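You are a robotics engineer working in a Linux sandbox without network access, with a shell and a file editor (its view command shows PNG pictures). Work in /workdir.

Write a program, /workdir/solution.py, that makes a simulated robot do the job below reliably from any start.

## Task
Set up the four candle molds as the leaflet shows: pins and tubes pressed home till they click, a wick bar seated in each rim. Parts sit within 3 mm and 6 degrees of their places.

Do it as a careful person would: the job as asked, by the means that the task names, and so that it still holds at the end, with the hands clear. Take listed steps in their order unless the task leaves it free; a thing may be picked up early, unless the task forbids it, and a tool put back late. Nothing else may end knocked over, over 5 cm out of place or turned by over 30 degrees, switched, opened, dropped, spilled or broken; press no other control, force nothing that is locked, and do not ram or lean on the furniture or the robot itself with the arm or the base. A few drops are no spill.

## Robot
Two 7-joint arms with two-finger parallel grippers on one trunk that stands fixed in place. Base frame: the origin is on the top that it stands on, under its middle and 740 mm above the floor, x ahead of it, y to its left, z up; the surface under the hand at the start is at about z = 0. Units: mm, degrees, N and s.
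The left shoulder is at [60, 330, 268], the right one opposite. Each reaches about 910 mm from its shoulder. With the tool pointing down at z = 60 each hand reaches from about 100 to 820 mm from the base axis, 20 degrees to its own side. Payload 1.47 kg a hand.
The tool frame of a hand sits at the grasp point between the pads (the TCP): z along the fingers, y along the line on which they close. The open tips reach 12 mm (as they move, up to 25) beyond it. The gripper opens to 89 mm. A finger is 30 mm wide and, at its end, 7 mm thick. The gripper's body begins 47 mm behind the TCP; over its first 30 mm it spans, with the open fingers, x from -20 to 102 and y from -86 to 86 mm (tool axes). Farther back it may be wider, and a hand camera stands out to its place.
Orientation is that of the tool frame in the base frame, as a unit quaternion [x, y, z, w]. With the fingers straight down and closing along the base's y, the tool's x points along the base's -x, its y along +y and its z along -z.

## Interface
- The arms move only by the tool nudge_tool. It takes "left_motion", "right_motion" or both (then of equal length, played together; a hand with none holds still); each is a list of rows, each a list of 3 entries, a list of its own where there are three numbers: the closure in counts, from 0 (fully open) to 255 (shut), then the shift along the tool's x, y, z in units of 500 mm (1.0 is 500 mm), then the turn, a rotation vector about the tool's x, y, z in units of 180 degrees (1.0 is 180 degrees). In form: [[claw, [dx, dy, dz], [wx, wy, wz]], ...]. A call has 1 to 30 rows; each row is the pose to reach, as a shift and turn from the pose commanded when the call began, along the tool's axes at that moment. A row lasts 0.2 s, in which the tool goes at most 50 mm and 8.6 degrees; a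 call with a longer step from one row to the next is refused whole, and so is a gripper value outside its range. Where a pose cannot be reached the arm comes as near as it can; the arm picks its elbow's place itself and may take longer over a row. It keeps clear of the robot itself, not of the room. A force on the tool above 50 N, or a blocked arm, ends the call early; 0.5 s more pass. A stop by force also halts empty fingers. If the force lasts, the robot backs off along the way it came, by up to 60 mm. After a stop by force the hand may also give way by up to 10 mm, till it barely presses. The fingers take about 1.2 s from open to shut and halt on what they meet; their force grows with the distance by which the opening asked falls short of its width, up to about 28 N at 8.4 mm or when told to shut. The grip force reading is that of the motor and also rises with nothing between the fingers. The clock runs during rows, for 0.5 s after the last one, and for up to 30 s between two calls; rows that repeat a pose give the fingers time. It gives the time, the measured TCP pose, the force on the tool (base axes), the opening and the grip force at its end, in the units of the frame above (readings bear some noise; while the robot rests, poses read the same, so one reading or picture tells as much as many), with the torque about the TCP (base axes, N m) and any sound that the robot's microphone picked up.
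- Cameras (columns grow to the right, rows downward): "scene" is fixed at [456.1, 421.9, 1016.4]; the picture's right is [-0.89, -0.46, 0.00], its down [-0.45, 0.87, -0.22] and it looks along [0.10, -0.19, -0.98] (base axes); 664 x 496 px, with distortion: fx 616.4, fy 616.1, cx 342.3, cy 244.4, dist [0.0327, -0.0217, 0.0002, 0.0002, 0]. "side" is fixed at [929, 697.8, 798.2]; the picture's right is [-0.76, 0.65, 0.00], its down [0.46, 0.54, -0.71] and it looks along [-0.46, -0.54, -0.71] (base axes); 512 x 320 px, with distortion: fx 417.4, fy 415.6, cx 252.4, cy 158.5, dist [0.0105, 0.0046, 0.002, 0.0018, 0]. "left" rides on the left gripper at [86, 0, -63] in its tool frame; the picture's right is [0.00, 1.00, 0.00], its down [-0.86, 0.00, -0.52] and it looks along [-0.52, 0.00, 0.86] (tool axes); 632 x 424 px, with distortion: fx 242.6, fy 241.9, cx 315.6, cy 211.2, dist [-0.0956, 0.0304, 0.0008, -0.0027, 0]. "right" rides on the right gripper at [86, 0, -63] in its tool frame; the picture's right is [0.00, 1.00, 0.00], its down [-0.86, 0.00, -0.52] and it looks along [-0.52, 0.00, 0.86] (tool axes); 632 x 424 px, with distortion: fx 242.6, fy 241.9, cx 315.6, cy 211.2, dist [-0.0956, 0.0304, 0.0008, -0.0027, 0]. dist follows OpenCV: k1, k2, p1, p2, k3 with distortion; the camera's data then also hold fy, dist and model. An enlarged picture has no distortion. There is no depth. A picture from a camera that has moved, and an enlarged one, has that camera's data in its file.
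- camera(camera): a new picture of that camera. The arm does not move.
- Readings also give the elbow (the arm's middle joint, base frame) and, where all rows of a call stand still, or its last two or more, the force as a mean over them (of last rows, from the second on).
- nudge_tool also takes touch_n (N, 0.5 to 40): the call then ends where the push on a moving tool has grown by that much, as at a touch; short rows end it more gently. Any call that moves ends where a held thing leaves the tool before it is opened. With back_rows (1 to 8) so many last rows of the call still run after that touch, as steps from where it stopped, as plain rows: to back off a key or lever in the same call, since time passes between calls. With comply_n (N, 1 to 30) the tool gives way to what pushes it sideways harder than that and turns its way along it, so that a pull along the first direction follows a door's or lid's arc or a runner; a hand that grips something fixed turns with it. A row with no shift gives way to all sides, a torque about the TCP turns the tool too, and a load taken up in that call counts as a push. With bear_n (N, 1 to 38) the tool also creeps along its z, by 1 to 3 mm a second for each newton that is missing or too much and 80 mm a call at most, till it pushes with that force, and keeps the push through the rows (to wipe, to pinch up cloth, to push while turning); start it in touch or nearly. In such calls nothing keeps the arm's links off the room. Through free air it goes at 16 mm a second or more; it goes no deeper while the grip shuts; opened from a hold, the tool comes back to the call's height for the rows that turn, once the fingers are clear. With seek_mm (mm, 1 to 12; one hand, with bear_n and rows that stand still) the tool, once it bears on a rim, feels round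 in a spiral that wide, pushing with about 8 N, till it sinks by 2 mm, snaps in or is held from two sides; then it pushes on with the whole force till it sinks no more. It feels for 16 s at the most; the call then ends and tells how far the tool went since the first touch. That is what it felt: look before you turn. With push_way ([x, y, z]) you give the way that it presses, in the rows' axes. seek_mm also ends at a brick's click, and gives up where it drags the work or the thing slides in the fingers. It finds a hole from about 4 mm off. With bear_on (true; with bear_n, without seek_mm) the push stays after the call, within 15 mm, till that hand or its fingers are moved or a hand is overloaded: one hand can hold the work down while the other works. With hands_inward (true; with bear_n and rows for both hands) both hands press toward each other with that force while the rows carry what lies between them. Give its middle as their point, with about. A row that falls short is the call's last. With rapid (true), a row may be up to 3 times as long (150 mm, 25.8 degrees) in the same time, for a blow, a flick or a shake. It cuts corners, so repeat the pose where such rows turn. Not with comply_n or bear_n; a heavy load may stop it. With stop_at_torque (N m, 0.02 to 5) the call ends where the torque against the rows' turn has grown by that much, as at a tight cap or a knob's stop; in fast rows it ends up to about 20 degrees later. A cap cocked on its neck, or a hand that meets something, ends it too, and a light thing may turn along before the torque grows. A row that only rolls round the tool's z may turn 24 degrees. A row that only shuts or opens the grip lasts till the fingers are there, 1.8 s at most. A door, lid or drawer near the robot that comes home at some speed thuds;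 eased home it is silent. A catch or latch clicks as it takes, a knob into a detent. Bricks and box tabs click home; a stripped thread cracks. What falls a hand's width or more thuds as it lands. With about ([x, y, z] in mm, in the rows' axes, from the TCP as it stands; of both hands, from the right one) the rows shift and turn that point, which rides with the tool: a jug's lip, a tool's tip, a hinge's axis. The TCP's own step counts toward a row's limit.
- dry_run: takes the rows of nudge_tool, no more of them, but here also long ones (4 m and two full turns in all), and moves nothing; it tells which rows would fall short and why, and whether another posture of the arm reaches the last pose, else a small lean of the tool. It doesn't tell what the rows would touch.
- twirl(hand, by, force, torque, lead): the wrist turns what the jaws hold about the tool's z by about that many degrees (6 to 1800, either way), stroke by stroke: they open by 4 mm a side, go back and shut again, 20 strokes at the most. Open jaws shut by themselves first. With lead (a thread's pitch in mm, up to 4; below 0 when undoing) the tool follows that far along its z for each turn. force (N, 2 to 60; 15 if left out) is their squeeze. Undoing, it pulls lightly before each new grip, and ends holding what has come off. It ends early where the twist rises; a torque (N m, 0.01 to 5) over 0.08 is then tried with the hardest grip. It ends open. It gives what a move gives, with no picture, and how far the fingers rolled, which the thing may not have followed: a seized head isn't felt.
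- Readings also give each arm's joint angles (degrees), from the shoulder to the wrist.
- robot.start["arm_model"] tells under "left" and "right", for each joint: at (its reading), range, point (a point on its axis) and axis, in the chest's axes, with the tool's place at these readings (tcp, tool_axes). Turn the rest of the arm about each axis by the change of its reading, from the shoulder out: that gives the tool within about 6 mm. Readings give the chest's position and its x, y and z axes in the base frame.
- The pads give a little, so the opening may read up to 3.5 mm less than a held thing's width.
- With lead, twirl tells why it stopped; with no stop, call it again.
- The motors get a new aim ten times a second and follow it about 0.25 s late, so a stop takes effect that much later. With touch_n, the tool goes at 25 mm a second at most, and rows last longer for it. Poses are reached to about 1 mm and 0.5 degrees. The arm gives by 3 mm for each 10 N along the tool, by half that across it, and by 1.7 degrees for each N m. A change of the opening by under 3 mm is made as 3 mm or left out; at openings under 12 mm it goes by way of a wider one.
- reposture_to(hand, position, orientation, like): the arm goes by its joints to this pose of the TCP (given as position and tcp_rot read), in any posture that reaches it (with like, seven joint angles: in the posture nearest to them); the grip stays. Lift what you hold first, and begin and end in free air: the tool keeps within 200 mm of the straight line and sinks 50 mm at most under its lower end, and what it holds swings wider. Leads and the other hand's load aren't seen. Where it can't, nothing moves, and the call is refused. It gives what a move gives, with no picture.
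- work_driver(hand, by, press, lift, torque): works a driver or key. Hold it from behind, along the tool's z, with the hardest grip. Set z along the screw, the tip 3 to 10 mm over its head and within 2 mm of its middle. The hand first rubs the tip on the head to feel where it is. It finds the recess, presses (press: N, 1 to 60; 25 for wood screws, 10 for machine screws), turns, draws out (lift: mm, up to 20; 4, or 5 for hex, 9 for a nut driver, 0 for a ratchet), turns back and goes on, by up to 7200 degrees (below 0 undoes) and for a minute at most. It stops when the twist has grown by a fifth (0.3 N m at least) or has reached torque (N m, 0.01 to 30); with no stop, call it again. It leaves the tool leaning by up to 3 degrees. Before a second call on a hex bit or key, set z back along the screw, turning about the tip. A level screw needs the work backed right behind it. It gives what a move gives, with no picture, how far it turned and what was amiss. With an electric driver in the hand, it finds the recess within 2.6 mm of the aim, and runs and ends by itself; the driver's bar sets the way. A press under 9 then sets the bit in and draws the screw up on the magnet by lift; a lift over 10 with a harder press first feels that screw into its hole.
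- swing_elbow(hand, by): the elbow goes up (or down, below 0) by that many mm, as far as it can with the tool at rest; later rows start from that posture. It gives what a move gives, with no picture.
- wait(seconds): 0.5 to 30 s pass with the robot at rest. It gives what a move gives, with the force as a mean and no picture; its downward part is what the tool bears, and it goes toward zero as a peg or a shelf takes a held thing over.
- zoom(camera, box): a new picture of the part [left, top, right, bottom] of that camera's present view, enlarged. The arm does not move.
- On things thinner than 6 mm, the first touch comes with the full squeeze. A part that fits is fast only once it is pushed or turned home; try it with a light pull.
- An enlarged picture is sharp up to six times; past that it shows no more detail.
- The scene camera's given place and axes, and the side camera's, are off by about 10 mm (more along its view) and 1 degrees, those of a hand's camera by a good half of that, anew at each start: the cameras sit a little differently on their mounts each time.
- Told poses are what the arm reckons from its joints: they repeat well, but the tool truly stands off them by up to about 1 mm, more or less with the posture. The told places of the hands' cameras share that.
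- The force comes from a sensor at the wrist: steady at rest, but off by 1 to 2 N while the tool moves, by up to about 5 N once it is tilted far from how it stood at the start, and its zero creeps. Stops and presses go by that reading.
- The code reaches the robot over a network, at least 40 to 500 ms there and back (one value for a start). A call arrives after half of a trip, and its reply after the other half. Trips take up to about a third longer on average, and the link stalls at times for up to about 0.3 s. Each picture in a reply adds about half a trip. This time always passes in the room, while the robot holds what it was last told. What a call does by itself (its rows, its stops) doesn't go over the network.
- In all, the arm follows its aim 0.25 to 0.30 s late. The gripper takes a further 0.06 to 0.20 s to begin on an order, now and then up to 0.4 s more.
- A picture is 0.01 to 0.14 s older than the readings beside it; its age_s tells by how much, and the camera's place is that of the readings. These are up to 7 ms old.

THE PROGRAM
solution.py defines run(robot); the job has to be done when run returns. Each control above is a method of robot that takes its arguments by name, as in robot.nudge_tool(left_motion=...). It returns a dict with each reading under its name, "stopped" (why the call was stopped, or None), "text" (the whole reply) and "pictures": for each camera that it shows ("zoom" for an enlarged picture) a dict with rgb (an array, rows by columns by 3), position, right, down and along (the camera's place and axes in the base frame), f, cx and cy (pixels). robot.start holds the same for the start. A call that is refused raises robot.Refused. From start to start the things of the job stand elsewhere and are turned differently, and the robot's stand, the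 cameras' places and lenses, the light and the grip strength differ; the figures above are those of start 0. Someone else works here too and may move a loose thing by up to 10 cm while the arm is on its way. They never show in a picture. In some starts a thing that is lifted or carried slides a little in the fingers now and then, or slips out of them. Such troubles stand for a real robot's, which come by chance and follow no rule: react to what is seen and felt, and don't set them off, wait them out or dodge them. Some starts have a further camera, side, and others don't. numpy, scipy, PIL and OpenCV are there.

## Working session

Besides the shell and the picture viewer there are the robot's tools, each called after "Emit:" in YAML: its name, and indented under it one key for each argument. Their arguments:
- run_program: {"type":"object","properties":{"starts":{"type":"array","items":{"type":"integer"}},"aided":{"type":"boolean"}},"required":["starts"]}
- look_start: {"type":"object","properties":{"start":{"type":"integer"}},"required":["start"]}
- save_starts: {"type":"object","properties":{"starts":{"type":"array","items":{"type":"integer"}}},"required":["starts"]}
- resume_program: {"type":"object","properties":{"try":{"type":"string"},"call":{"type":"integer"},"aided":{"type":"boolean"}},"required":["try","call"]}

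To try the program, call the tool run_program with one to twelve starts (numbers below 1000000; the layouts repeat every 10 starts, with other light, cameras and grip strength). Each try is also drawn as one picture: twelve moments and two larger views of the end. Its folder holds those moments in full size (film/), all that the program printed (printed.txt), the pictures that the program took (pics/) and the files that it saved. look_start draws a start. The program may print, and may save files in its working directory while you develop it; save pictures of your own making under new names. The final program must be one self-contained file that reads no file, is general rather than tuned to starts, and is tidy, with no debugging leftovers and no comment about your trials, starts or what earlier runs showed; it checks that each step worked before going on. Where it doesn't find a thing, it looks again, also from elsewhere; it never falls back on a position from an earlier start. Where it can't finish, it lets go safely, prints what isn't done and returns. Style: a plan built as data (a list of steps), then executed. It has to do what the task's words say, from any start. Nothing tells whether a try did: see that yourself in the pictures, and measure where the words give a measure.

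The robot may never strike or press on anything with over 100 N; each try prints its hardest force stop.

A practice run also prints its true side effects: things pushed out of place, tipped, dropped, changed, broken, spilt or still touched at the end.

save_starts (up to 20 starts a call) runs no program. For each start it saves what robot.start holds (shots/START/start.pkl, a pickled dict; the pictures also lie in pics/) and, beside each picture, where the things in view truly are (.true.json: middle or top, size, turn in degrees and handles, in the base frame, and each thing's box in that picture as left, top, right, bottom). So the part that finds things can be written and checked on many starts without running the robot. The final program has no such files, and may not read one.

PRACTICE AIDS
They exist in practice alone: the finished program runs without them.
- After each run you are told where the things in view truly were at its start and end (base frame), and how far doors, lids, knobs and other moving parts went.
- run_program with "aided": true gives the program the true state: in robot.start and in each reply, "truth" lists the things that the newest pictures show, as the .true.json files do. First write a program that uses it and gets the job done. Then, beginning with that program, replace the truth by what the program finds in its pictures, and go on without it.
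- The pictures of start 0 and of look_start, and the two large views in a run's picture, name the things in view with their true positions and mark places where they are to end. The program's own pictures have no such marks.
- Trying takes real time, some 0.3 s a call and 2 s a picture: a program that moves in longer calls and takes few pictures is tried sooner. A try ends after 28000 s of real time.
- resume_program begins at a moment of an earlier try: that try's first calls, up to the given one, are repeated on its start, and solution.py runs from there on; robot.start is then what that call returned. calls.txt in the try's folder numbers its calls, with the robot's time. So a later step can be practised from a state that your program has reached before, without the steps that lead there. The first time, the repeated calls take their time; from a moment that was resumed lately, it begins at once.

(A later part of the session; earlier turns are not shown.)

```bash
cd /workdir/dev; cat src/30_arm.py src/40_hand.py
```

```text
# ---------------------------------------------------------------- the arm's model

LOWEST = np.array([-175.0, -116, -175, -3, -175, -95, -175])
HIGHEST = np.array([175.0, 118, 175, 181, 175, 178, 175])
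EASY_POSTURE = np.array([0.0, 0, 0, 90, 0, 70, 0])
LINK_OFFSETS = np.array([[0, 0, 0], [0, 0, 0], [52.5, 0, 293], [-77.5, 0, 342.5],
                         [0, 0, 0], [-76, 0, 97], [0, 0, 149.8]])
# Balls that cover the left arm's links: joint, x, y, z, radius. The right arm is its mirror image.
LINK_BALLS = np.array([
    (0, 0, 0, -205, 60), (0, 0, 0, -135, 58), (0, 0, 0, -65, 60), (0, 0, 5, 0, 58),
    (1, 0, -45, 0, 56), (1, 0, -84, 0, 52), (1, 0, -86, 60, 46), (1, 0, -75, 115, 46), (1, 0, -10, 145, 52),
    (2, 0, 0, 195, 48), (2, 25, -10, 245, 44), (2, 52.5, -10, 293, 50),
    (3, 0, 30, 0, 48), (3, 0, 68, 0, 46), (3, -35, 68, 45, 44), (3, -65, 62, 90, 44), (3, -77.5, 5, 105, 48),
    (4, 0, 0, -170, 46), (4, 0, 30, -110, 34), (4, 0, 58, -55, 34), (4, 0, 55, 0, 42),
    (5, 0, -5, 0, 44), (5, -40, 0, 0, 44), (5, -76, 0, -20, 46), (5, -76, 0, 30, 44), (5, -76, 0, 85, 46)])
FINGER_BALLS = 12


def fingertip(opening):
    """How far the tips reach beyond the TCP."""
    return float(np.interp(opening, [0, 25, 46, 60, 75, 89], [24.3, 24.5, 23, 20.5, 17, 12]))


def hand_balls(opening, closed=None):
    """Balls that cover the gripper, in the tool frame, pads first; with the tips as long as they get in closing."""
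    tip, half = fingertip(closed or opening), opening / 2
    pads = [ball for x, y in itertools.product((1, -1), (1, -1)) for ball in (
        (11 * x, y * (half + 4.5), tip - 4.5, 4.7), (8 * x, y * (half + 8), tip - 17, 8.5),
        (8 * x, y * (half + 8), tip - 33, 8.5))]
    body = [ball for y in (1, -1) for ball in (
        (0, y * (half + 14), tip - 52, 16), (0, y * (half / 2 + 47), tip - 80, 19),
        (0, y * 22, -82, 34), (0, y * 22, -120, 36))]
    return np.array(pads + body + [(-45, 0, -98, 24), (96, 0, -85, 27), (55, 0, -112, 15)])


def hand_solids(opening):
    """What of the gripper gets into its own camera's view, in the tool frame."""
    tip, half = fingertip(opening), opening / 2
    fingers = [solid for y in (1, -1) for solid in (
        box((0, y * (half + 5), tip - 21), (32, 10, 44)), box((0, y * (half + 10), tip - 30), (30, 16, 46)),
        box((0, y * (half + 22), tip - 62), (32, 34, 48)), box((0, y * (half / 2 + 45), tip - 80), (34, 56, 44)))]
    return fingers + [box((0, 0, -100), (60, 120, 108))]


def load_balls(shape, grip):
    """Balls that cover a held part, in the tool frame."""
    half = shape.solids[0].half
    axis, radius = (0, 10.0) if shape is BAR else (2, half[0] + 2)
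    along = np.linspace(-1, 1, 5)[:, None] * (half[axis] - 0.4 * radius) * np.eye(3)[axis]
    return np.c_[place(grip, along), np.full(5, radius)]


def gap(balls, radii, obstacles):
    """The least distance between each set of balls and the obstacles, counted up to 60 mm."""
    least = np.full(balls.shape[:-1], 60.0)
    radii = np.broadcast_to(radii, least.shape)
    bottom = balls[..., 2] - radii
    for solid in obstacles:
        low = bottom < solid.top + 30
        least[low] = np.minimum(least[low], solid.distance(balls[low]) - radii[low])
    return least.min(-1)


class Arm:
    """The kinematics of one arm. Postures are arrays of seven joint readings."""

    def __init__(self, side):
        self.outward = 1 if side == "left" else -1
        self.shoulder = np.array([60.0, 330.0 * self.outward, 268.0])
        self.signs = np.array([-1.0, 1, -1, 1, -1, 1, -1]) if side == "left" else np.ones(7)

    def frames(self, postures):
        """The frames of the seven joints, then the tool's."""
        angles, pose, frames = np.asarray(postures) * self.signs, frame(self.shoulder), []
        for joint, offset in enumerate(LINK_OFFSETS):
            frames.append(pose @ turn("zy"[joint % 2], angles[..., joint]))
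            pose = frames[-1] @ frame(offset)
        return np.stack(frames + [pose @ turn("z", 180)], -3)

    def tool(self, postures):
        return self.frames(postures)[..., 7, :, :]

    def postures(self, pose):
        """The postures that put the tool at a pose, for each few degrees of the last joint."""
        last = np.arange(-171.0, 172, 3) * self.signs[6]
        wrist = pose @ turn("z", 180) @ frame(-LINK_OFFSETS[6]) @ turn("z", -last) @ frame(-LINK_OFFSETS[5])
        reach = wrist[:, :3, 3] - self.shoulder
        upper, lower = LINK_OFFSETS[2], LINK_OFFSETS[3]
        bend = ((reach ** 2).sum(1) - upper @ upper - lower @ lower) / (2 * norm(upper) * norm(lower))
        near = np.abs(bend) <= 1
        last, wrist, reach = last[near], wrist[near, :3, :3], reach[near]
        fourth = np.degrees(np.arccos(bend[near]) + np.arctan2(*upper[::2]) - np.arctan2(*lower[::2]))
        span = upper + turn("y", fourth)[:, :3, :3] @ lower
        slant = np.degrees(np.arctan2(span[:, 0], span[:, 2]))
        reach = reach / norm(reach, axis=1, keepdims=True)
        hinge = (wrist[:, :, 1] * reach).sum(1)
        across = wrist[:, :, 1] - hinge[:, None] * reach
        size = norm(across, axis=1) + 1e-9
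        across, swing = across / size[:, None], -hinge / (np.tan(np.radians(fourth - slant)) * size)
        found = []
        for elbow, shoulder in itertools.product((1, -1), (1, -1)):
            sideways = elbow * np.sqrt(np.clip(1 - swing ** 2, 0, 1))
            x = swing[:, None] * across + sideways[:, None] * np.cross(reach, across)
            third = np.stack([x, np.cross(reach, x), reach], -1) @ turn("y", -slant)[:, :3, :3]
            rest = (third @ turn("y", fourth)[:, :3, :3]).swapaxes(1, 2) @ wrist
            angles = np.degrees([
                np.arctan2(shoulder * third[:, 1, 2], shoulder * third[:, 0, 2]),
                shoulder * np.arccos(np.clip(third[:, 2, 2], -1, 1)),
                np.arctan2(shoulder * third[:, 2, 1], -shoulder * third[:, 2, 0]), np.radians(fourth),
                np.arctan2(-rest[:, 0, 1], rest[:, 1, 1]), np.arctan2(-rest[:, 2, 0], rest[:, 2, 2]),
                np.radians(last)]).T * self.signs
            found.append(angles[np.abs(swing) <= 1])
        found = np.vstack(found)
        return found[self.slack(found) > 0]

    @staticmethod
    def slack(postures):
        """How far the postures stay from the joints' limits, and from an elbow folded shut."""
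        return np.minimum(np.minimum(postures - LOWEST, HIGHEST - postures).min(-1) - 4, 168 - postures[..., 3])

    def follow(self, postures, pose, steps=4):
        """The postures that a straight move of the tool to a pose ends in, and which of them get there."""
        for left in [*range(steps, 0, -1), 1, 1]:
            frames = self.frames(postures)
            tool, axes = frames[:, 7], np.stack([frames[:, j, :3, 2 - j % 2] for j in range(7)], 1)
            axes = axes * self.signs[:, None]
            jacobian = np.concatenate([np.cross(axes, tool[:, None, :3, 3] - frames[:, :7, :3, 3]), axes * 200], 2)
            spin = Rotation.from_matrix(pose[..., :3, :3] @ tool[:, :3, :3].swapaxes(1, 2)).as_rotvec()
            error = np.c_[pose[..., :3, 3] - tool[:, :3, 3], spin * 200]
            effort = np.linalg.solve(jacobian.swapaxes(1, 2) @ jacobian + np.eye(6), error[..., None] / left)
            postures = postures + np.degrees(jacobian @ effort)[..., 0]
        return postures, (norm(error, axis=1) < 1) & (self.slack(postures) > 0)

    def balls(self, postures, tool_balls):
        frames = self.frames(postures)
        links = frames[..., LINK_BALLS[:, 0].astype(int), :3, :]
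        offsets = LINK_BALLS[:, 1:4] * (1, self.outward, 1)
        centres = np.einsum("...ij,...j->...i", links[..., :3], offsets) + links[..., 3]
        return (np.concatenate([centres, place(frames[..., 7, :, :], tool_balls[:, :3])], -2),
                np.r_[LINK_BALLS[:, 4], tool_balls[:, 3]])

    def clearance(self, postures, tool_balls, obstacles):
        """The room to spare, after a margin that is wide for the links and slim for the pads."""
        balls, radii = self.balls(postures, tool_balls)
        links = len(LINK_BALLS)
        margins = np.r_[np.full(links, 10.0), np.zeros(FINGER_BALLS), np.full(len(tool_balls) - FINGER_BALLS, 4.0)]
        room = gap(balls[..., 4:, :], (radii + margins)[4:], obstacles)
        for inner, outer in ((slice(0, 12), slice(19, None)), (slice(12, 19), slice(links + FINGER_BALLS, None))):
            apart = norm(balls[..., inner, None, :] - balls[..., None, outer, :], axis=-1)
            room = np.minimum(room, (apart - radii[inner, None] - radii[outer] - 12).min((-1, -2)))
        return room

    def swing(self, posture, obstacles):
        """The range through which the first joint can turn before the shoulder's housing meets something."""
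        angles = np.arange(-180.0, 181, 3)
        balls, radii = self.balls(np.outer(np.r_[posture[0], angles], np.eye(7)[0]), np.zeros((0, 4)))
        room = gap(balls[:, 4:6], radii[4:6] + 20, obstacles)
        blocked = angles[room[1:] < min(room[0] - 3, 0)]
        return blocked[blocked < posture[0]].max(initial=-180), blocked[blocked > posture[0]].min(initial=180)

    def route(self, start, end, tool_balls, obstacles):
        """Postures that lead from start to end with straight, free lines between them."""
        ends = np.array([start, end])
        allowed = self.clearance(ends, tool_balls, obstacles) - 3

        def stretch(origin, target):
            """The postures along a line for as long as it is free, and whether that is all of it."""
            postures = np.linspace(origin, target, int(np.abs(target - origin).max() / 2) + 2)
            away = np.abs(postures[:, None] - ends).max(2)
            least = np.minimum((allowed + 0.15 * away).min(1), 10)
            blocked = self.clearance(postures, tool_balls, obstacles) < least
            return (postures[:blocked.argmax()], False) if blocked.any() else (postures, True)

        def grow(tree, target):
            path = tree[norm([path[-1] - target for path in tree], axis=1).argmin()]
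            postures, arrived = stretch(path[-1], target)
            tree += [path + [posture] for posture in postures[:0:-8][::-1]]
            return tree[-1], arrived

        if stretch(start, end)[1]:
            return [end]
        trees = [[start]], [[end]]
        for attempt in range(700):
            which = attempt % 2
            if attempt < 8:
                target = self.follow(ends[[which]], raised(self.tool(ends[which]), 30 + 25 * attempt), 8)[0][0]
            else:
                target = start + RANDOM.random() * (end - start) + RANDOM.normal(size=7) * min(10 + attempt / 2, 70)
            near, _ = grow(trees[which], np.clip(target, LOWEST + 5, HIGHEST - (5, 5, 5, 14, 5, 5, 5)))
            far, joined = grow(trees[1 - which], near[-1])
            if joined:
                break
        else:
            raise Setback("no free way for the arm")
        path = (near + far[-2::-1])[::1 - 2 * which]
        for _ in range(4):
            dense = np.vstack([np.linspace(a, b, 5)[:-1] for a, b in zip(path, path[1:])] + [end])[::-1]
            path, index = [dense[0]], 0
            while index < len(dense) - 1:
                index = next((later for later in range(len(dense) - 1, index + 1, -1)
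                              if stretch(dense[index], dense[later])[1]), index + 1)
                path.append(dense[index])
            end = path[-1]
        return path[1:]


# ---------------------------------------------------------------- moving and sensing

class Link:
    """The robot, with its latest readings and a count of the clicks that it has heard."""

    def __init__(self, robot):
        self.robot, self.readings, self.clicks = robot, robot.start, 0

    def call(self, control, **arguments):
        reply = getattr(self.robot, control)(**arguments)
        if "left_position" in reply:
            self.readings = reply
        heard = [line for line in reply["text"].splitlines() if line.startswith("heard")]
        self.clicks += any("snap" in line or "click" in line for line in heard)
        return reply


class Hand:
    """One arm with its gripper and camera. load is the held part and grip its pose in the tool frame."""

    def __init__(self, link, side):
        self.link, self.side, self.arm = link, side, Arm(side)
        self.claw, self.load, self.grip, self.grasp = 0, None, None, None
        picture = link.robot.start["pictures"][side]
        self.first_view = View(picture)
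        self.mount = inverse(self.pose) @ self.first_view.told
        self.fix, self.calibrated = np.eye(4), False

    def reading(self, name):
        return np.array(self.link.readings[f"{self.side}_{name}"], float)

    @property
    def pose(self):
        return frame(self.reading("position"), Rotation.from_quat(self.reading("tcp_rot")).as_matrix())

    @property
    def posture(self):
        return self.reading("joint angles")

    @property
    def opening(self):
        return float(self.reading("gripper_width"))

    def tool_balls(self):
        balls = hand_balls(self.opening)
        return np.vstack([balls, load_balls(self.load.shape, self.grip)]) if self.load else balls

    def body(self):
        """The whole arm as cubes, for the other arm to avoid and for cameras to ignore."""
        centres, radii = self.arm.balls(self.posture, self.tool_balls()[FINGER_BALLS:])
        return [box(centre, [1.8 * radius] * 3) for centre, radius in zip(centres, radii)]

    def checked(self, reply):
        """Raises if the held part is gone or the hand ran into something; tells whether the call was stopped."""
        if self.load:
            self.load.pose = self.pose @ self.grip
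            if self.opening < {PIN: 2.5, BAR: 8}.get(self.load.shape, 40):
                self.load.lost, self.load = True, None
                raise Setback("the part slipped out of the fingers")
        return bool(reply["stopped"])

    def nudge(self, change, step=20.0, rest=1, **options):
        """Shifts and turns the tool by a change given in base axes; tells whether it was stopped."""
        axes = self.pose[:3, :3]
        offset, spin = change[:3] @ axes, change[3:] @ axes
        count = int(np.clip(np.ceil(max(norm(offset) / step, norm(spin) / 6)), 1, 30 - rest))
        rows = [[self.claw, (offset * share / 500).tolist(), (spin * share / 180).tolist()]
                for share in np.minimum(np.arange(1, count + rest + 1) / count, 1)]
        try:
            return self.checked(self.link.call("nudge_tool", **{f"{self.side}_motion": rows}, **options))
        except self.link.robot.Refused as refusal:
            raise Setback(f"a move was refused: {refusal}") from None

    def move(self, pose, step=20.0):
        """A straight move through free air."""
        for _ in range(3):
            if not self.nudge(difference(self.pose, pose), step):
                return
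            if norm(self.reading("wrist_force")) > 15:
                break
        raise Setback("the hand met something on its way")

    def settle(self, pose, within=0.3):
        """Takes out what the joints' friction leaves of the way to a pose."""
        for _ in range(4):
            error = difference(self.pose, pose)
            if norm(error[:2]) < within and abs(error[2]) < 1 and norm(error[3:]) < 0.3:
                return
            self.nudge(error, rest=2)

    def feel(self, pose, force=5.0, step=5.0):
        """A straight move that ends at a touch; tells whether it touched."""
        return self.nudge(difference(self.pose, pose), step, touch_n=force)

    def bear(self, force):
        """Pushes along the fingers with a force, giving way sideways so that nothing is shoved aside."""
        self.nudge(np.zeros(6), rest=4, bear_n=force, comply_n=1)

    def set_opening(self, width):
        self.claw = round(np.interp(width, [0, 6, 18.9, 32.8, 44, 57.1, 72.1, 88.7],
                                    [255, 240, 200, 160, 128, 90, 50, 0]))
        for _ in range(2):
            if abs(self.opening - width) < 1.5 or not self.nudge(np.zeros(6), rest=0):
                return

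    def release(self, width):
        part, self.load = self.load, None
        self.set_opening(width)
        return part

    def travel(self, end, obstacles):
        """Goes to a posture by the joints, in legs short enough for the arm to take them straight."""
        for corner in self.arm.route(self.posture, end, self.tool_balls(), obstacles):
            start = self.posture
            count = int(np.abs(corner - start).max() / 45) + 1
            for posture in np.linspace(start, corner, count + 1)[1:]:
                self.leg(posture)

    def leg(self, posture):
        pose, way = self.arm.tool(posture), np.abs(posture - self.posture).max()
        if way < 0.5:
            return
        try:
            reply = self.link.call("reposture_to", hand=self.side, position=pose[:3, 3].tolist(), like=posture.tolist(),
                                   orientation=Rotation.from_matrix(pose[:3, :3]).as_quat().tolist())
        except self.link.robot.Refused:
            if way < 12:
                return self.move(pose)
            self.leg((self.posture + posture) / 2)
            if np.abs(posture - self.posture).max() > 0.8 * way:
                raise Setback("the arm does not take the planned way") from None
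            return self.leg(posture)
        if self.checked(reply) and norm(difference(self.pose, pose)[:3]) > 5:
            raise Setback("the arm met something on its way")

    def look(self, around=None, margin=12.0):
        """A picture from rest; given points, an enlarged one of the part that holds them."""
        self.checked(self.link.call("wait", seconds=0.5))
        if around is None:
            picture = self.link.call("camera", camera=self.side)["pictures"][self.side]
        else:
            picture = self.link.call("zoom", camera=self.side, box=self.window(around, margin))["pictures"]["zoom"]
        view = View(picture, self.fix)
        view.tool = view.told @ inverse(self.mount)
        for solid in hand_solids(self.opening):
            view.mask(solid.at(view.tool))
        return view

    def window(self, points, margin):
        lens = self.first_view
        pixels = lens.project(place(lens.told @ inverse(self.pose @ self.mount @ self.fix), points))
        low, high = pixels.min(0) - margin, pixels.max(0) + margin
        half = np.clip(((high - low) / lens.size).max(), 0.2, 1) * lens.size / 2
        middle = np.clip((low + high) / 2, half, lens.size - half)
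        return np.r_[np.ceil(middle - half), np.floor(middle + half)].astype(int).tolist()

    def gauge_load(self, view):
        """Corrects the grip by where a view shows the held part; tells how well it shows it."""
        spread = [4, 1, 3, 0.7, 4, 0.7]
        pose, score = fit(self.load.shape, view.tool @ self.grip, [view], spread, axes=view.tool[:3, :3])
        log('in hand', difference(view.tool @ self.grip, pose).reshape(2, 3) @ view.tool[:3, :3], round(score, 2))
        if score > 0.3:
            self.grip = inverse(view.tool) @ pose
        return score
```

```bash
cd /workdir/dev; cat src/20_vision.py src/25_finding.py
```

```text
# ---------------------------------------------------------------- vision

class View:
    """A picture with its camera. fix corrects the told pose; blockers are the robot's solids in the way."""

    def __init__(self, picture, fix=np.eye(4), blockers=()):
        self.rgb = cv2.GaussianBlur(picture["rgb"].astype("f4"), (0, 0), 0.7)
        axes = Rotation.from_matrix(np.c_[picture["right"], picture["down"], picture["along"]])
        self.told, self.fix = frame(picture["position"], axes.as_matrix()), fix
        self.focal = np.array([picture["f"], picture.get("fy", picture["f"])])
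        self.centre = np.array([picture["cx"], picture["cy"]])
        self.lens = np.array(picture.get("dist", np.zeros(5)), float)
        self.size = np.array(self.rgb.shape[1::-1])
        self.fields = {}
        self.open = np.pad(np.ones(self.size[::-1] - 6, "u1"), 3)
        for solid in blockers:
            self.mask(solid)

    def mask(self, solid):
        corners = np.array(list(itertools.product((1, 0, -1), repeat=3))) * solid.half
        corners = place(solid.pose, corners)
        ahead = corners[place(inverse(self.pose), corners)[:, 2] > 15]
        if len(ahead) > 2:
            cv2.fillConvexPoly(self.open, cv2.convexHull(self.project(ahead).round().astype("i4")), 0)

    @property
    def pose(self):
        return self.told @ self.fix

    @property
    def eye(self):
        return self.pose[:3, 3]

    def project(self, points):
        pose = self.pose
        x, y, z = np.moveaxis((points - pose[:3, 3]) @ pose[:3, :3], -1, 0)
        x, y = x / np.maximum(z, 1), y / np.maximum(z, 1)
        k1, k2, p1, p2, k3 = self.lens
        square = np.minimum(x * x + y * y, 5)
        gain = 1 + square * (k1 + square * (k2 + square * k3))
        bent = (x * gain + 2 * p1 * x * y + p2 * (square + 2 * x * x),
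                y * gain + 2 * p2 * x * y + p1 * (square + 2 * y * y))
        return np.stack(bent, -1) * self.focal + self.centre

    def rays(self, pixels):
        lens = np.array([[self.focal[0], 0, self.centre[0]], [0, self.focal[1], self.centre[1]], [0, 0, 1]])
        flat = cv2.undistortPoints(np.array(pixels, float).reshape(-1, 1, 2), lens, self.lens)[:, 0]
        rays = np.c_[flat, np.ones(len(flat))] @ self.pose[:3, :3].T
        return rays / norm(rays, axis=1, keepdims=True)

    def scale(self, point):
        """Pixels to the millimetre at a point."""
        return self.focal[0] / norm(point - self.eye)

    def shows(self, points, others=()):
        shown, eye = self.sample(self.open, self.project(points)) > 0, self.eye
        for solid in others:
            shown[shown] = ~solid.hides(points[shown], eye, -0.2)
        return shown

    def sample(self, image, pixels):
        column, row = np.moveaxis(np.clip(pixels + 0.5, 0, self.size - 1).astype(int), -1, 0)
        return image[row, column]

    @cached_property
    def slopes(self):
        """The gradient of each colour's logarithm, which shadows leave unchanged."""
        level = np.log(self.rgb + 25)
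        return [cv2.Sobel(level, cv2.CV_32F, *order, scale=1 / 8) for order in ((1, 0), (0, 1))]

    def field(self, blur):
        """The direction of edges as a vector at twice their angle, of length 1 on a clear edge."""
        if blur not in self.fields:
            x, y = self.slopes
            xx, xy, yy = (x * x).mean(2), (x * y).mean(2), (y * y).mean(2)
            field = np.dstack([yy - xx, -2 * xy]) / (xx + yy + 0.025 ** 2)[..., None]
            self.fields[blur] = cv2.GaussianBlur(field, (0, 0), blur)
        return self.fields[blur]

    def edginess(self, pixels, along, blur):
        """From -1 to 1, how well the picture has edges that run along the given directions at the pixels."""
        field, x, y = self.sample(self.field(blur), pixels), along[..., 0], along[..., 1]
        return (field[..., 0] * (x * x - y * y) + field[..., 1] * 2 * x * y) / (x * x + y * y + 1e-9)

    def colour(self, name):
        """For each pixel, from 0 to 1, how well it has that colour."""
        if name not in self.fields:
            red, green, blue = np.moveaxis(self.rgb / (self.rgb.sum(2, keepdims=True) + 20), -1, 0)
            lit = self.rgb.sum(2) / 60 - 1
            cues = {"green": [(green - red) / 0.05 - 0.4, (green - blue) / 0.02 + 0.5],
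                    "red": [(red - green - 2 * np.abs(green - blue)) / 0.1 - 1],
                    "yellow": [(green - blue - 0.7 * (red - green)) / 0.05 - 2.2, (red - green) / 0.02 + 2],
                    "wood": [(red - blue) / 0.25],
                    "grey": [2 - (red - blue) / 0.05, 2 - (green - red) / 0.03, lit]}[name]
            self.fields[name] = np.clip(np.min(cues, 0), 0, 1)
        return self.fields[name]


class Outline:
    """The edges of a shape that one view should show, in the shape's own frame."""

    def __init__(self, shape, pose, view, others):
        eye = place(inverse(pose), view.eye[None])[0]
        points, ways = [], []
        for solid in shape.solids:
            edge, way = solid.edges(eye, shape.spacing)
            hidden = np.any([other.hides(edge, eye, -0.25 if other is solid else 0.2)
                             for other in shape.solids], 0)
            points.append(edge[~hidden])
            ways.append(way[~hidden])
        points, ways = np.vstack(points), np.vstack(ways)
        shown = view.shows(place(pose, points), others)
        self.view, self.points, self.ways = view, points[shown], ways[shown]
        self.share = shown.mean()
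        self.weights = norm(np.diff(view.project(place(pose, np.stack([self.points, self.points + self.ways]))),
                                    axis=0)[0], axis=-1)

    def drawn(self, pose):
        """The pixels of the edge points, and the edges' directions there."""
        pixels = self.view.project(place(pose, self.points))
        along = self.view.project(place(pose, self.points + self.ways)) - pixels
        return pixels, along / (norm(along, axis=-1, keepdims=True) + 1e-9)

    def contrast(self, pose, colour):
        """How much more of a colour lies just inside the outline than just outside it."""
        hull = cv2.convexHull(self.drawn(pose)[0].astype("f4"))[:, 0]
        sides = np.roll(hull, -1, 0) - hull
        lengths = norm(sides, axis=1) + 1e-6
        outward = np.c_[sides[:, 1], -sides[:, 0]] / lengths[:, None] * 4 * self.view.scale(pose[:3, 3])
        border = hull + np.linspace(0.1, 0.9, 5)[:, None, None] * sides
        inside, outside = (self.view.sample(self.view.colour(colour), border + way) for way in (-outward, outward))
        return np.average((inside - outside).mean(0), weights=lengths)

    def match(self, pose, reach):
        """Looks for each edge within so many pixels; returns the misfit as a function of the pose."""
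        pixels, along = self.drawn(pose)
        normal = np.c_[-along[:, 1], along[:, 0]]
        offsets = np.linspace(-reach - 1, reach + 1, 31)
        spots = (pixels[:, None] + offsets[:, None] * normal[:, None]).astype("f4")
        slope = sum(cv2.remap(image, spots, None, cv2.INTER_CUBIC) * normal[:, axis, None, None]
                    for axis, image in enumerate(self.view.slopes))
        strength = norm(slope, axis=2)
        before, peak, after = strength[:, :-2], strength[:, 1:-1], strength[:, 2:]
        merit = (peak >= before) * (peak > after) * peak / (peak + 0.05) / (1 + (offsets[1:-1] / reach) ** 2)
        best = np.arange(len(pixels)), merit.argmax(1)
        between = (after - before)[best] / np.maximum(2 * (2 * peak - before - after)[best], 1e-6)
        found = offsets[1:-1][best[1]] + np.clip(between, -0.5, 0.5) * (offsets[1] - offsets[0])
        target = (pixels * normal).sum(1) + found
        weight = (merit[best] > 0) * peak[best] / (peak[best] + 0.03)
        return lambda at: weight * ((self.view.project(place(at, self.points)) * normal).sum(-1) - target)


def outlines(shape, pose, views, others=()):
    drawn = [Outline(shape, pose, view, others) for view in views]
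    return [outline for outline in drawn if outline.share > 0.25 and len(outline.points) > 8]


def agreement(drawn, pose, blur=0.6):
    if not drawn:
        return 0.0
    edges = [outline.view.edginess(*outline.drawn(pose), blur) for outline in drawn]
    return np.average(np.concatenate(edges, -1), -1, np.concatenate([outline.weights for outline in drawn]))


def polished(drawn, pose, change, spread, axes, reaches):
    """Robust least squares on the edges, with the spread as a prior on the change of pose."""
    probes = np.vstack([np.zeros(6), np.eye(6) * 0.05])
    for reach in reaches:
        misfits = [outline.match(displaced(pose, change, axes), reach) for outline in drawn]
        for _ in range(3):
            poses = displaced(pose, change + probes, axes)
            errors = np.concatenate([misfit(poses) for misfit in misfits], -1)
            slope = (errors[1:] - errors[0]).T / 0.05
            weight = 0.3 / (1 + (errors[0] / max(0.5, reach / 4)) ** 2)
            normal = slope.T @ (slope * weight[:, None]) + np.diag(spread ** -2.0)
            change = change - np.linalg.solve(normal, slope.T @ (weight * errors[0]) + change / spread ** 2)
    return change


def fit(shape, pose, views, spread, others=(), axes=np.eye(3), tries=4):
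    """The pose near the given one at which the shape's edges agree best with the views, and how well."""
    spread = np.maximum(spread, 1e-3)
    drawn = outlines(shape, pose, views, others)
    if not drawn:
        return pose, 0.0
    pixels = spread[:3].max() * max(outline.view.scale(pose[:3, 3]) for outline in drawn)
    blur = 1.5 if pixels < 10 else 3 if pixels < 30 else 5
    changes = RANDOM.normal(size=(500, 6)) * spread
    for step in (0.35, 0.15, None):
        merit = agreement(drawn, displaced(pose, changes, axes), blur)
        changes = changes[np.argsort(-merit)]
        if step:
            changes = np.repeat(changes[:25], 10, 0) + RANDOM.normal(size=(250, 6)) * spread * step
    starts = [np.zeros(6)]
    for change in changes[:60]:
        if len(starts) < tries and all(norm((change - start) / spread) > 0.6 for start in starts[1:]):
            starts.append(change)
    results = []
    for change in starts:
        for reaches in ((2 * blur, blur + 1), (2.5, 1.5)):
            drawn = outlines(shape, displaced(pose, change, axes), views, others)
            if drawn:
                change = polished(drawn, pose, change, spread, axes, reaches)
        found = displaced(pose, change, axes)
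        results.append((found, float(agreement(drawn, found)) - 0.002 * norm(change / spread) ** 2))
    return max(results, key=lambda result: result[1])


# ---------------------------------------------------------------- finding things

def face_fit(views, colour, face, poses, spread):
    """The pose, starting from the given ones, at which a flat face has a colour and its surround lacks it."""
    thin = face.half.argmin()
    grid = np.insert(np.array(list(itertools.product(np.linspace(-1, 1, 9), repeat=2))), thin, 0, axis=1)
    border = grid[np.abs(grid).max(1) == 1]
    inside = place(face.pose, np.vstack([grid * (face.half - 12), border * (face.half - 12)]))
    outside = place(face.pose, np.vstack([border * (face.half + 12), border * (face.half + 40)]))
    points = np.vstack([inside, outside])
    weights = np.r_[np.full(len(inside), 1 / len(inside)), np.full(len(outside), -0.6 / len(outside))]
    for narrowing in (1, 0.5, 0.25, 0.1):
        poses = np.concatenate([displaced(pose, RANDOM.normal(size=(40, 6)) * spread * narrowing) for pose in poses])
        placed, merit = place(poses, points), 0
        for view in views:
            pixels = view.project(placed)
            seen = view.sample(view.open, pixels)
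            merit = merit + ((view.sample(view.colour(colour), pixels) - 0.5) * seen) @ weights
        poses = poses[np.argsort(-merit)[:8]]
    return poses[0], merit.max()


def find_layout(views):
    """The rough poses of the board, the rack and the leaflet, or None where the views do not show them."""
    guesses = Patch(views, shift(500), (600, 800)).oblongs("green", MAT_TOP, 12, 760, 300, 1)
    if not guesses:
        return None
    board, merit = face_fit(views, "green", BOARD.solids[0], [raised(guesses[0], -MAT_TOP)] * 8, [40, 40, 0, 0, 0, 8])
    plate = box((0, 0, PLATE_TOP), (320, 90, 0))
    rack, _ = face_fit(views, "grey", plate, [board @ shift(y=side) for side in (50, -50) * 4], [20, 20, 0, 0, 0, 4])
    if (inverse(board) @ rack)[1, 3] > 0:
        board, rack = board @ turn("z", 180), rack @ turn("z", 180)
    guesses = [board @ shift(along, -310) for along in range(-250, 251, 25)]
    leaflet, _ = face_fit(views, "grey", LEAFLET.solids[0], guesses, [30, 30, 0, 0, 0, 13])
    return (board, rack, leaflet) if merit > 0.5 else None


def calibrate(views, shape, rack):
    """The correction of a hand camera's told pose, and the rack's pose, that reconcile all its views."""
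    fitted = [(view, *fit(shape, rack, [view], [9, 9, 4, 0.7, 0.7, 2])) for view in views]
    fitted = [(view, pose) for view, pose, score in fitted if score > 0.3]
    if len(fitted) < 4:
        raise Setback("the rack is not seen clearly enough to gauge the camera")
    prior = np.array([6, 6, 6, 1, 1, 1, 30, 30, 0.05, 0.02, 0.02, 5])
    change = np.zeros(12)

    def apply(values):
        for view in views:
            view.fix = displaced(np.eye(4), values[:6])
        return displaced(rack, values[6:])

    def errors(values):
        pose = apply(values)
        return np.concatenate([misfit(pose) for misfit in misfits] + [values / prior * 2])

    for reach in (2, 3, 2, 1.5):
        misfits = [outline.match(pose, reach) for view, pose in fitted for outline in outlines(shape, pose, [view])]
        change = least_squares(errors, change, loss="soft_l1", f_scale=0.4, x_scale=prior).x
        fitted = [(view, apply(change)) for view, _ in fitted]
    return views[0].fix, apply(change)


def level_axes(thing):
    """Axes along a lying thing, across it and up; the base's own for a rod that stands."""
    along = thing.pose[:3, 0 if thing.shape is BAR else 2]
    if abs(along[2]) > 0.8:
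        return np.eye(3)
    across = np.cross([0, 0, 1], along) / np.hypot(*along[:2])
    return np.c_[along, across, np.cross(along, across)]


def standing(thing):
    return thing.shape is not BAR and abs(thing.pose[2, 2]) > 0.8


def refit(thing, views, along, across, sink, tilt, others=(), tries=4):
    """Fits a resting thing that may be off by so many mm along, across and in height, and so many degrees in tilt."""
    spin = 8.0 if thing.shape is not PIN else 3.0
    turns = (tilt, tilt, 0) if standing(thing) else (2 * tilt if thing.shape is BAR else 0, min(tilt, spin), spin)
    return fit(thing.shape, thing.pose, views, [along, across, sink, *turns], others, level_axes(thing), tries)


def likeness(thing, views, others):
    """How well the views show a thing: mostly by its edges, and by its colour where that is its own."""
    drawn = outlines(thing.shape, thing.pose, views, others)
    edges = float(agreement(drawn, thing.pose))
    if standing(thing) or thing.shape is PIN or not drawn:
        return edges
    colour = "yellow" if thing.shape is BAR else "grey"
    return 0.7 * edges + 0.3 * np.mean([outline.contrast(thing.pose, colour) for outline in drawn])


def peaks(image, size, least, count):
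    """The flat indices of the highest local maxima."""
    found = np.flatnonzero((image == ndimage.maximum_filter(image, size)) & (image > least))
    return found[np.argsort(-image.ravel()[found])][:count]


class Patch:
    """A level rectangle to search in some views. others are the known solids, table the top that is seen under it."""

    def __init__(self, views, pose, half, others=(), table=None):
        self.views, self.pose, self.half, self.others, self.table = views, pose, half, others, table

    def grid(self, height, cell):
        x, y = np.meshgrid(*(np.arange(-size, size + 1, cell) for size in self.half))
        return place(raised(self.pose, height), np.dstack([x, y, 0 * x]))

    def painted(self, colour, points):
        """For each point, how much of a colour the views show there, and whether any of them shows it."""
        total, count = np.zeros((2, *points.shape[:-1]), "f4")
        for view in self.views:
            shown = view.shows(points, self.others)
            if self.table:
                shown &= self.table.distance(view.eye + (points - view.eye) / (1 - points[..., 2:] / view.eye[2])) < 1
            total[shown] += view.sample(view.colour(colour), view.project(points[shown]))
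            count += shown
        return np.stack([total / np.maximum(count, 1), np.minimum(count, 1)], -1)

    def oblongs(self, colour, height, cell, length, width, count):
        """The poses, x along the length, of the best oblongs of a colour."""
        points = self.grid(height, cell)
        painted = self.painted(colour, points)
        reach = round((np.hypot(length, width) / 2 + 3 + width / 5) / cell)
        x, y = np.meshgrid(*[np.arange(-reach, reach + 1) * cell] * 2)
        angles, responses = np.arange(0, 180, 12), []
        for angle in np.radians(angles):
            beyond = np.maximum(np.abs(x * np.cos(angle) + y * np.sin(angle)) - length / 2,
                                np.abs(y * np.cos(angle) - x * np.sin(angle)) - width / 2)
            inside, rim = (cv2.filter2D(painted, -1, zone / zone.sum(), borderType=cv2.BORDER_CONSTANT)
                           for zone in (beyond < 0, (beyond > 2) & (beyond < 3 + width / 5)))
            responses.append(inside[..., 0] / (0.4 + 0.6 * inside[..., 1]) - 0.8 * rim[..., 0] / (rim[..., 1] + 0.01))
        best, which = np.max(responses, 0), np.argmax(responses, 0).ravel()
        return [frame(points.reshape(-1, 3)[i], self.pose[:3, :3]) @ turn("z", angles[which[i]])
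                for i in peaks(best, round(width * 0.8 / cell), 0.2, count)]

    def rims(self, shape, count):
        """The poses of standing tubes whose rims the views seem to show."""
        middles = self.grid(MAT_TOP + shape.length, 2.5)
        angle = np.radians(np.arange(0, 360, 20))
        ring, way = np.c_[np.cos(angle), np.sin(angle), 0 * angle], np.c_[-np.sin(angle), np.cos(angle), 0 * angle]
        total, seen = np.zeros((2, *middles.shape[:-1]))
        for view in self.views:
            shown = view.shows(middles, self.others)
            points = middles[shown][:, None] + ring * 21.5
            pixels = view.project(points)
            blur = max(1.5, round(view.scale(self.pose[:3, 3])))
            total[shown] += view.edginess(pixels, view.project(points + way) - pixels, blur).mean(1)
            seen += shown
        return [shift(*middles.reshape(-1, 3)[i] - (0, 0, shape.length / 2))
                for i in peaks(total / np.maximum(seen, 1), 15, 0.2, count)]

    def rods(self, count):
        """The poses of fallen pins: from each small red spot, the way in which the views show a brass rod."""
        points = np.stack([self.grid(height, 2) for height in range(2, 60, 8)])
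        red = self.painted("red", points)[..., 0]
        spots = ndimage.gaussian_filter(red, (0, 1, 1)) - ndimage.gaussian_filter(red, (0, 5, 5))
        ways = (turn("z", np.arange(0, 360, 1.5))[:, None] @ turn("y", np.arange(55, 126, 2.5))).reshape(-1, 4, 4)
        for head in points.reshape(-1, 3)[peaks(spots, 9, 0.2, count)]:
            poses = frame(head) @ ways @ shift(z=4.5 - PIN.length / 2)
            poses = poses[poses[:, 2, 3] - poses[:, 2, 2] * PIN.length / 2 > -2]
            shaft, merit = place(poses, np.outer(np.linspace(-55, 45, 21), (0, 0, 1))), 0
            for view in self.views:
                pixels = view.project(shaft)
                along = pixels[:, -1:] - pixels[:, :1]
                merit = merit + (view.edginess(pixels, along, 1.5) * view.sample(view.colour("wood"), pixels)).mean(1)
            yield poses[merit.argmax()]

    def guesses(self, shape, count, heights):
        if shape is PIN:
            return list(self.rods(count + 3))
        if shape is BAR:
            spots = [spot for height in heights for spot in self.oblongs("yellow", height + 8, 2, 56, BAR_WIDTH, count)]
            return [spot @ shift(z=-2) @ turn("x", roll) for spot in spots for roll in (0, 90, -90, 180)]
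        spots = [spot for height in heights for spot in self.oblongs("grey", height + 24, 3, shape.length, 46, count)]
        return [spot @ shift(z=-2) @ turn("y", 90) for spot in spots] + self.rims(shape, min(count, 4))

    def fitted(self, thing):
        """Fits a guess to the nearest views and returns its likeness."""
        near = sorted(self.views, key=lambda view: -view.scale(thing.middle))
        near = [outline.view for outline in outlines(thing.shape, thing.pose, near, self.others)][:4]
        if standing(thing):
            plays = [(2.5, 2.5, 0.5, 1.5) if thing.shape is PIN else (4, 4, 1.5, 0.5)]
        else:
            plays = [(10, 5, 3, 6) if thing.shape in TUBES else (3, 3, 3, 6), (2, 2, 1.5, 3)]
        for play in plays:
            thing.pose, score = refit(thing, near, *play, self.others, 3)
            if score < 0.2:
                return 0.0
        return likeness(thing, near, self.others)

    def detect(self, shapes, count, hints=(), heights=(MAT_TOP,)):
        """Things of those shapes that rest at about those heights or as hinted, with their likeness, best first."""
        things = [*hints, *(Thing(shape, pose) for shape in shapes for pose in self.guesses(shape, count, heights))]
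        kept, taken = [], [solid for solid in self.others if solid.half[0] > 3]
        for thing, score in sorted([(thing, self.fitted(thing)) for thing in things], key=lambda item: -item[1]):
            if score > 0.25 and all(solid.distance(thing.middle) > (12 if thing.shape in TUBES else 0) for solid in taken):
                kept.append((thing, score))
                taken += [solid.grown(5 * (thing.shape not in TUBES)) for solid in thing.solids]
        return kept


def table_top(views, board):
    """The table as far as it reaches in front of the board: to where its wood gives way to the floor."""
    patch = Patch(views, board @ shift(y=260), (380, 100))
    painted = patch.painted("wood", patch.grid(0, 4)).sum(1)
    wood = painted[:, 0] / (painted[:, 1] + 1)
    drop = wood[:-4] - wood[4:]
    edge = 166 + 4 * (drop.argmax() if drop.max() > 0.2 else len(drop))
    return box((0, edge - 1000, 0), (4000, 2000, 20)).at(board)
```

```bash
cd /workdir/dev; cat off.py t10.py t12.py debug.py t9.py t11.py
```

```text
from fake import *
sol.log=lambda *a:None
def bench(i,built=0):
    f=Fake(i); j=Job(f); T=truthof(i); one=lambda n:[t for t in T if t['name']==n][0]
    at=lambda t,z=0:shift(*t['centre'][:2],z)@turn('z',t['yaw'])
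    r,b,l=one('mold rack'),one('work board'),one('candle mold leaflet')
    R=at(r); 
    if (inverse(R)@at(b))[1,3]<0: R=R@turn('z',180)
    L=at(l)
    if (inverse(L)@R)[1,3]<0: L=L@turn('z',180)
    j.rack,j.board,j.leaflet=Thing(RACK,R),Thing(BOARD,R@shift(y=50)),Thing(LEAFLET,L)
    j.main=min(j.hands,key=lambda h:norm(h.arm.shoulder-R[:3,3])); j.unseen=[]; j.charted=True; j.parts=[]
    for t in T:
        n=t['name']; P=at(t,t['centre'][2])
        if 'pin' in n: j.parts.append(Thing(PIN,P))
        if 'tube' in n: j.parts.append(Thing(TALL if 'tall' in n else SHORT,P@turn('x',90)))
        if 'bar' in n: j.parts.append(Thing(BAR,P@turn('x',t['tilt'])))
    for n,P in pickle.load(open('/workdir/dev/fitted.pkl','rb'))[i%10]:
        p=min(j.parts,key=lambda p:norm(p.middle-P[:3,3]))
        if p.shape.name==n and norm(p.middle-P[:3,3])<12 and (p.shape is BAR and lean(p.pose[:3,2])>1 or p.shape is not BAR and p.middle[2]<30.5): p.pose=P
    for h in j.hands:
        h.calibrated=True; f.setq(h.side,np.array([65*h.arm.outward,-35,0,125,0,90,0])*h.arm.signs)
    j.link.readings=f.o
    for shape,slots in [(PIN,(0,1,2,3)),(TALL,(1,2)),(SHORT,(0,3))][:built]:
        for p,s in zip(j.loose(shape),slots): p.pose=j.seat(shape,s); p.slot=s
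    return j
from off import *
def tell(j,p,ob,hands):
    for h in hands:
        c=j.reach(h,grasps(p),j.obstacles(h)+ob,HOVER)
        if c: return f"{h.side[0] if h is not j.main else ''} c{c[0].cost:.1f} w{c[0].widths[0]} tilt{lean(-c[0].pose[:3,2]):.0f}"
    return 'NONE'
for i in map(int,sys.argv[2:] or range(10)):
    J=[bench(i,b) for b in (0,1,3)]
    for k,p in enumerate(J[0].parts):
        if p.shape in ((BAR,) if sys.argv[1]=='b' else TUBES):
            t0=time.time(); o=[tell(j,j.parts[k],[],(j.main,j.other(j.main))) for j in J[:3 if p.shape is BAR else 2]]
            j=J[2 if p.shape is BAR else 1]; o.append(tell(j,j.parts[k],j.molds(),(j.main,)))
            if any(not x.startswith(' c0') for x in o[-2:]): print(i,p.shape.name,p.middle,f"t{lean(p.pose[:3,2]):.0f}",o,f'{time.time()-t0:.0f}s')
from off import *
j=bench(5,2); h=j.main
p=min(j.parts,key=lambda p:norm(p.middle-(915,-365,31))); q=min(j.parts,key=lambda p:norm(p.middle-(857,-451,31)))
ob=j.obstacles(h)
level=frame(p.middle,level_axes(p)); B=hand_balls(88,46)
for skew in (-90,90,65,-65,115,-115):
  for tilt,flip in ((30,0),(36,0),(44,0),(52,0),(28,180),(36,180),(44,180)):
    for back in (13,24):
        pose=level@turn('z',skew)@turn('y',tilt)@DOWNWARD@turn('z',flip)@shift(z=-back)
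        Q=h.arm.postures(pose)
        if not len(Q): continue
        room=h.arm.clearance(Q,B,ob); k=room.argmax(); b,r=h.arm.balls(Q[k],B)
        D=np.array([s.distance(b)-r for s in ob]); D[:,:4]=99; D[:,26:38]+=10; o,bi=np.unravel_index(D.argmin(),D.shape)
        print(skew,tilt,flip,back,len(Q),'room',room[k].round(1),Q[k].round(),'ball',bi,b[bi],'ob',o,ob[o].half)


# ---------------------------------------------------------------- debugging (not in the final program)
import pickle, time as _time, traceback
np.set_printoptions(precision=1, suppress=True, linewidth=200)
_LOG = open('log.txt', 'w'); _SHOTS = []; _STATE = {'n': 0, 'truth': {}, 't0': _time.time()}
def log(*a):
    print(*a, file=_LOG); _LOG.flush()
_call = Link.call
def _logged(self, control, **k):
    _STATE['n'] += 1; n = _STATE['n']
    try:
        o = _call(self, control, **k)
    except self.robot.Refused as e:
        log(n, control, 'REFUSED', str(e)[:200], np.array(k.get('like', []))); raise
    h = k.get('hand') or ('left' if 'left_motion' in k else 'right' if 'right_motion' in k else None)
    if h:
        ex = [l[:70] for l in o['text'].split('\n') if not l.startswith(('left_', 'right_', 'chest', 't:', 'truth', 'stops so')) and 'joints allow' not in l]
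        dq = ('dq %.0f' % np.abs(np.subtract(o[h + '_joint angles'], k['like'])).max(), np.round(k['like']).astype(int)) if 'like' in k else ()
        log('  .', n, control[:5], h[0], k.get('touch_n', ''), o[h + '_position'], 'F', o[h + '_wrist_force'], 'w', o[h + '_gripper_width'], *dq, *ex)
    if o.get('pictures'):
        _SHOTS.append(dict(n=n, picture=list(o['pictures'].values())[0], camera=k.get('camera'), truth=o.get('truth'), state={a: b for a, b in self.readings.items() if a not in ('pictures', 'text', 'arm_model')}))
        log('  .', n, control, k, 'shot', len(_SHOTS) - 1)
        if o.get('truth'): _STATE['truth'] = o['truth']
    return o
Link.call = _logged
_look = Hand.look
def _look2(self, *a, **k):
    v = _look(self, *a, **k); _SHOTS[-1].update(fix=self.fix, mount=self.mount, opening=self.opening, load=self.load and (self.load.shape.name, self.grip)); v.shot = len(_SHOTS) - 1
    return v
Hand.look = _look2
def true_of(thing):
    T = [t for t in _STATE['truth'] if thing.shape.name.split()[0] in t['name'] and thing.shape.name.split()[-1] in t['name']]
    if not T: return ''
    t = min(T, key=lambda t: norm(t['centre'] - thing.middle)); return f"T{t['centre']} y{t['yaw']} t{t['tilt']}"
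def show(thing):
    a = thing.pose[:3, 0 if thing.shape not in (PIN, TALL, SHORT) else 2]
    return f"{thing.shape.name} {thing.middle} y{heading(a):.1f} t{lean(thing.pose[:3, 2]):.1f} {true_of(thing)}"
_run = run
def run(robot):
    try:
        _run(robot)
    except Exception:
        log(traceback.format_exc()); raise
    finally:
        log('real', round(_time.time() - _STATE['t0']), 'cpu', round(_time.process_time()), 'calls', _STATE['n'], 'shots', len(_SHOTS))
        for s in _SHOTS: s['picture'] = dict(s['picture'], rgb=cv2.imencode('.png', s['picture']['rgb'])[1])
        pickle.dump(_SHOTS, open('shots.pkl', 'wb'))
from tv import *
# usage: t9.py cols width run:shot ...
C={}; ims=[]
for a in sys.argv[3:]:
    r,ids=a.split(':'); C.setdefault(r,None); C[r]=C[r] or shots(r)
    ims+=[C[r][int(i)]['picture']['rgb'] for i in ids.split(',')]
sheet(ims,int(sys.argv[1]),int(sys.argv[2]))
from off import *
ims=[]
for i in range(10):
    j=bench(i); B=inverse(j.board.pose); im=np.full((480,1000,3),255,'u1')
    px=lambda P:(place(B,P)[:,:2]*(1,-1)+(500,220)).round().astype('i4')
    for t,col in [(j.board,(150,210,170)),(j.rack,(180,180,180)),(j.leaflet,(200,200,255))]+[(p,{PIN:(255,0,0),BAR:(230,180,0)}.get(p.shape,(90,90,90))) for p in j.parts]:
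        for k,s in enumerate(t.solids[::-1] if t is j.rack else t.solids):
            H=cv2.convexHull(px(place(s.pose,CORNERS*s.half)))
            if t is j.leaflet: cv2.polylines(im,[H],True,(0,0,255),1)
            else: cv2.fillConvexPoly(im,H,(170,120,60) if t is j.board and k else col)
        if t.shape is BAR:
            cv2.putText(im,f"t{lean(t.pose[:3,2]):.0f} z{t.middle[2]:.0f}",tuple((px(t.middle[None])[0]+(-30,-20)).tolist()),0,.7,(0,0,0),2)
    for h in j.hands:
        p=px(h.arm.shoulder[None])[0]; cv2.circle(im,tuple(np.clip(p,5,(995,475)).tolist()),14,(255,0,255) if h is j.main else (0,0,0),-1)
    cv2.putText(im,str(i),(950,40),0,1.3,(0,0,0),3); cv2.rectangle(im,(0,0),(999,479),(0,0,0),2); ims.append(im)
sheet(ims,2,700)
```

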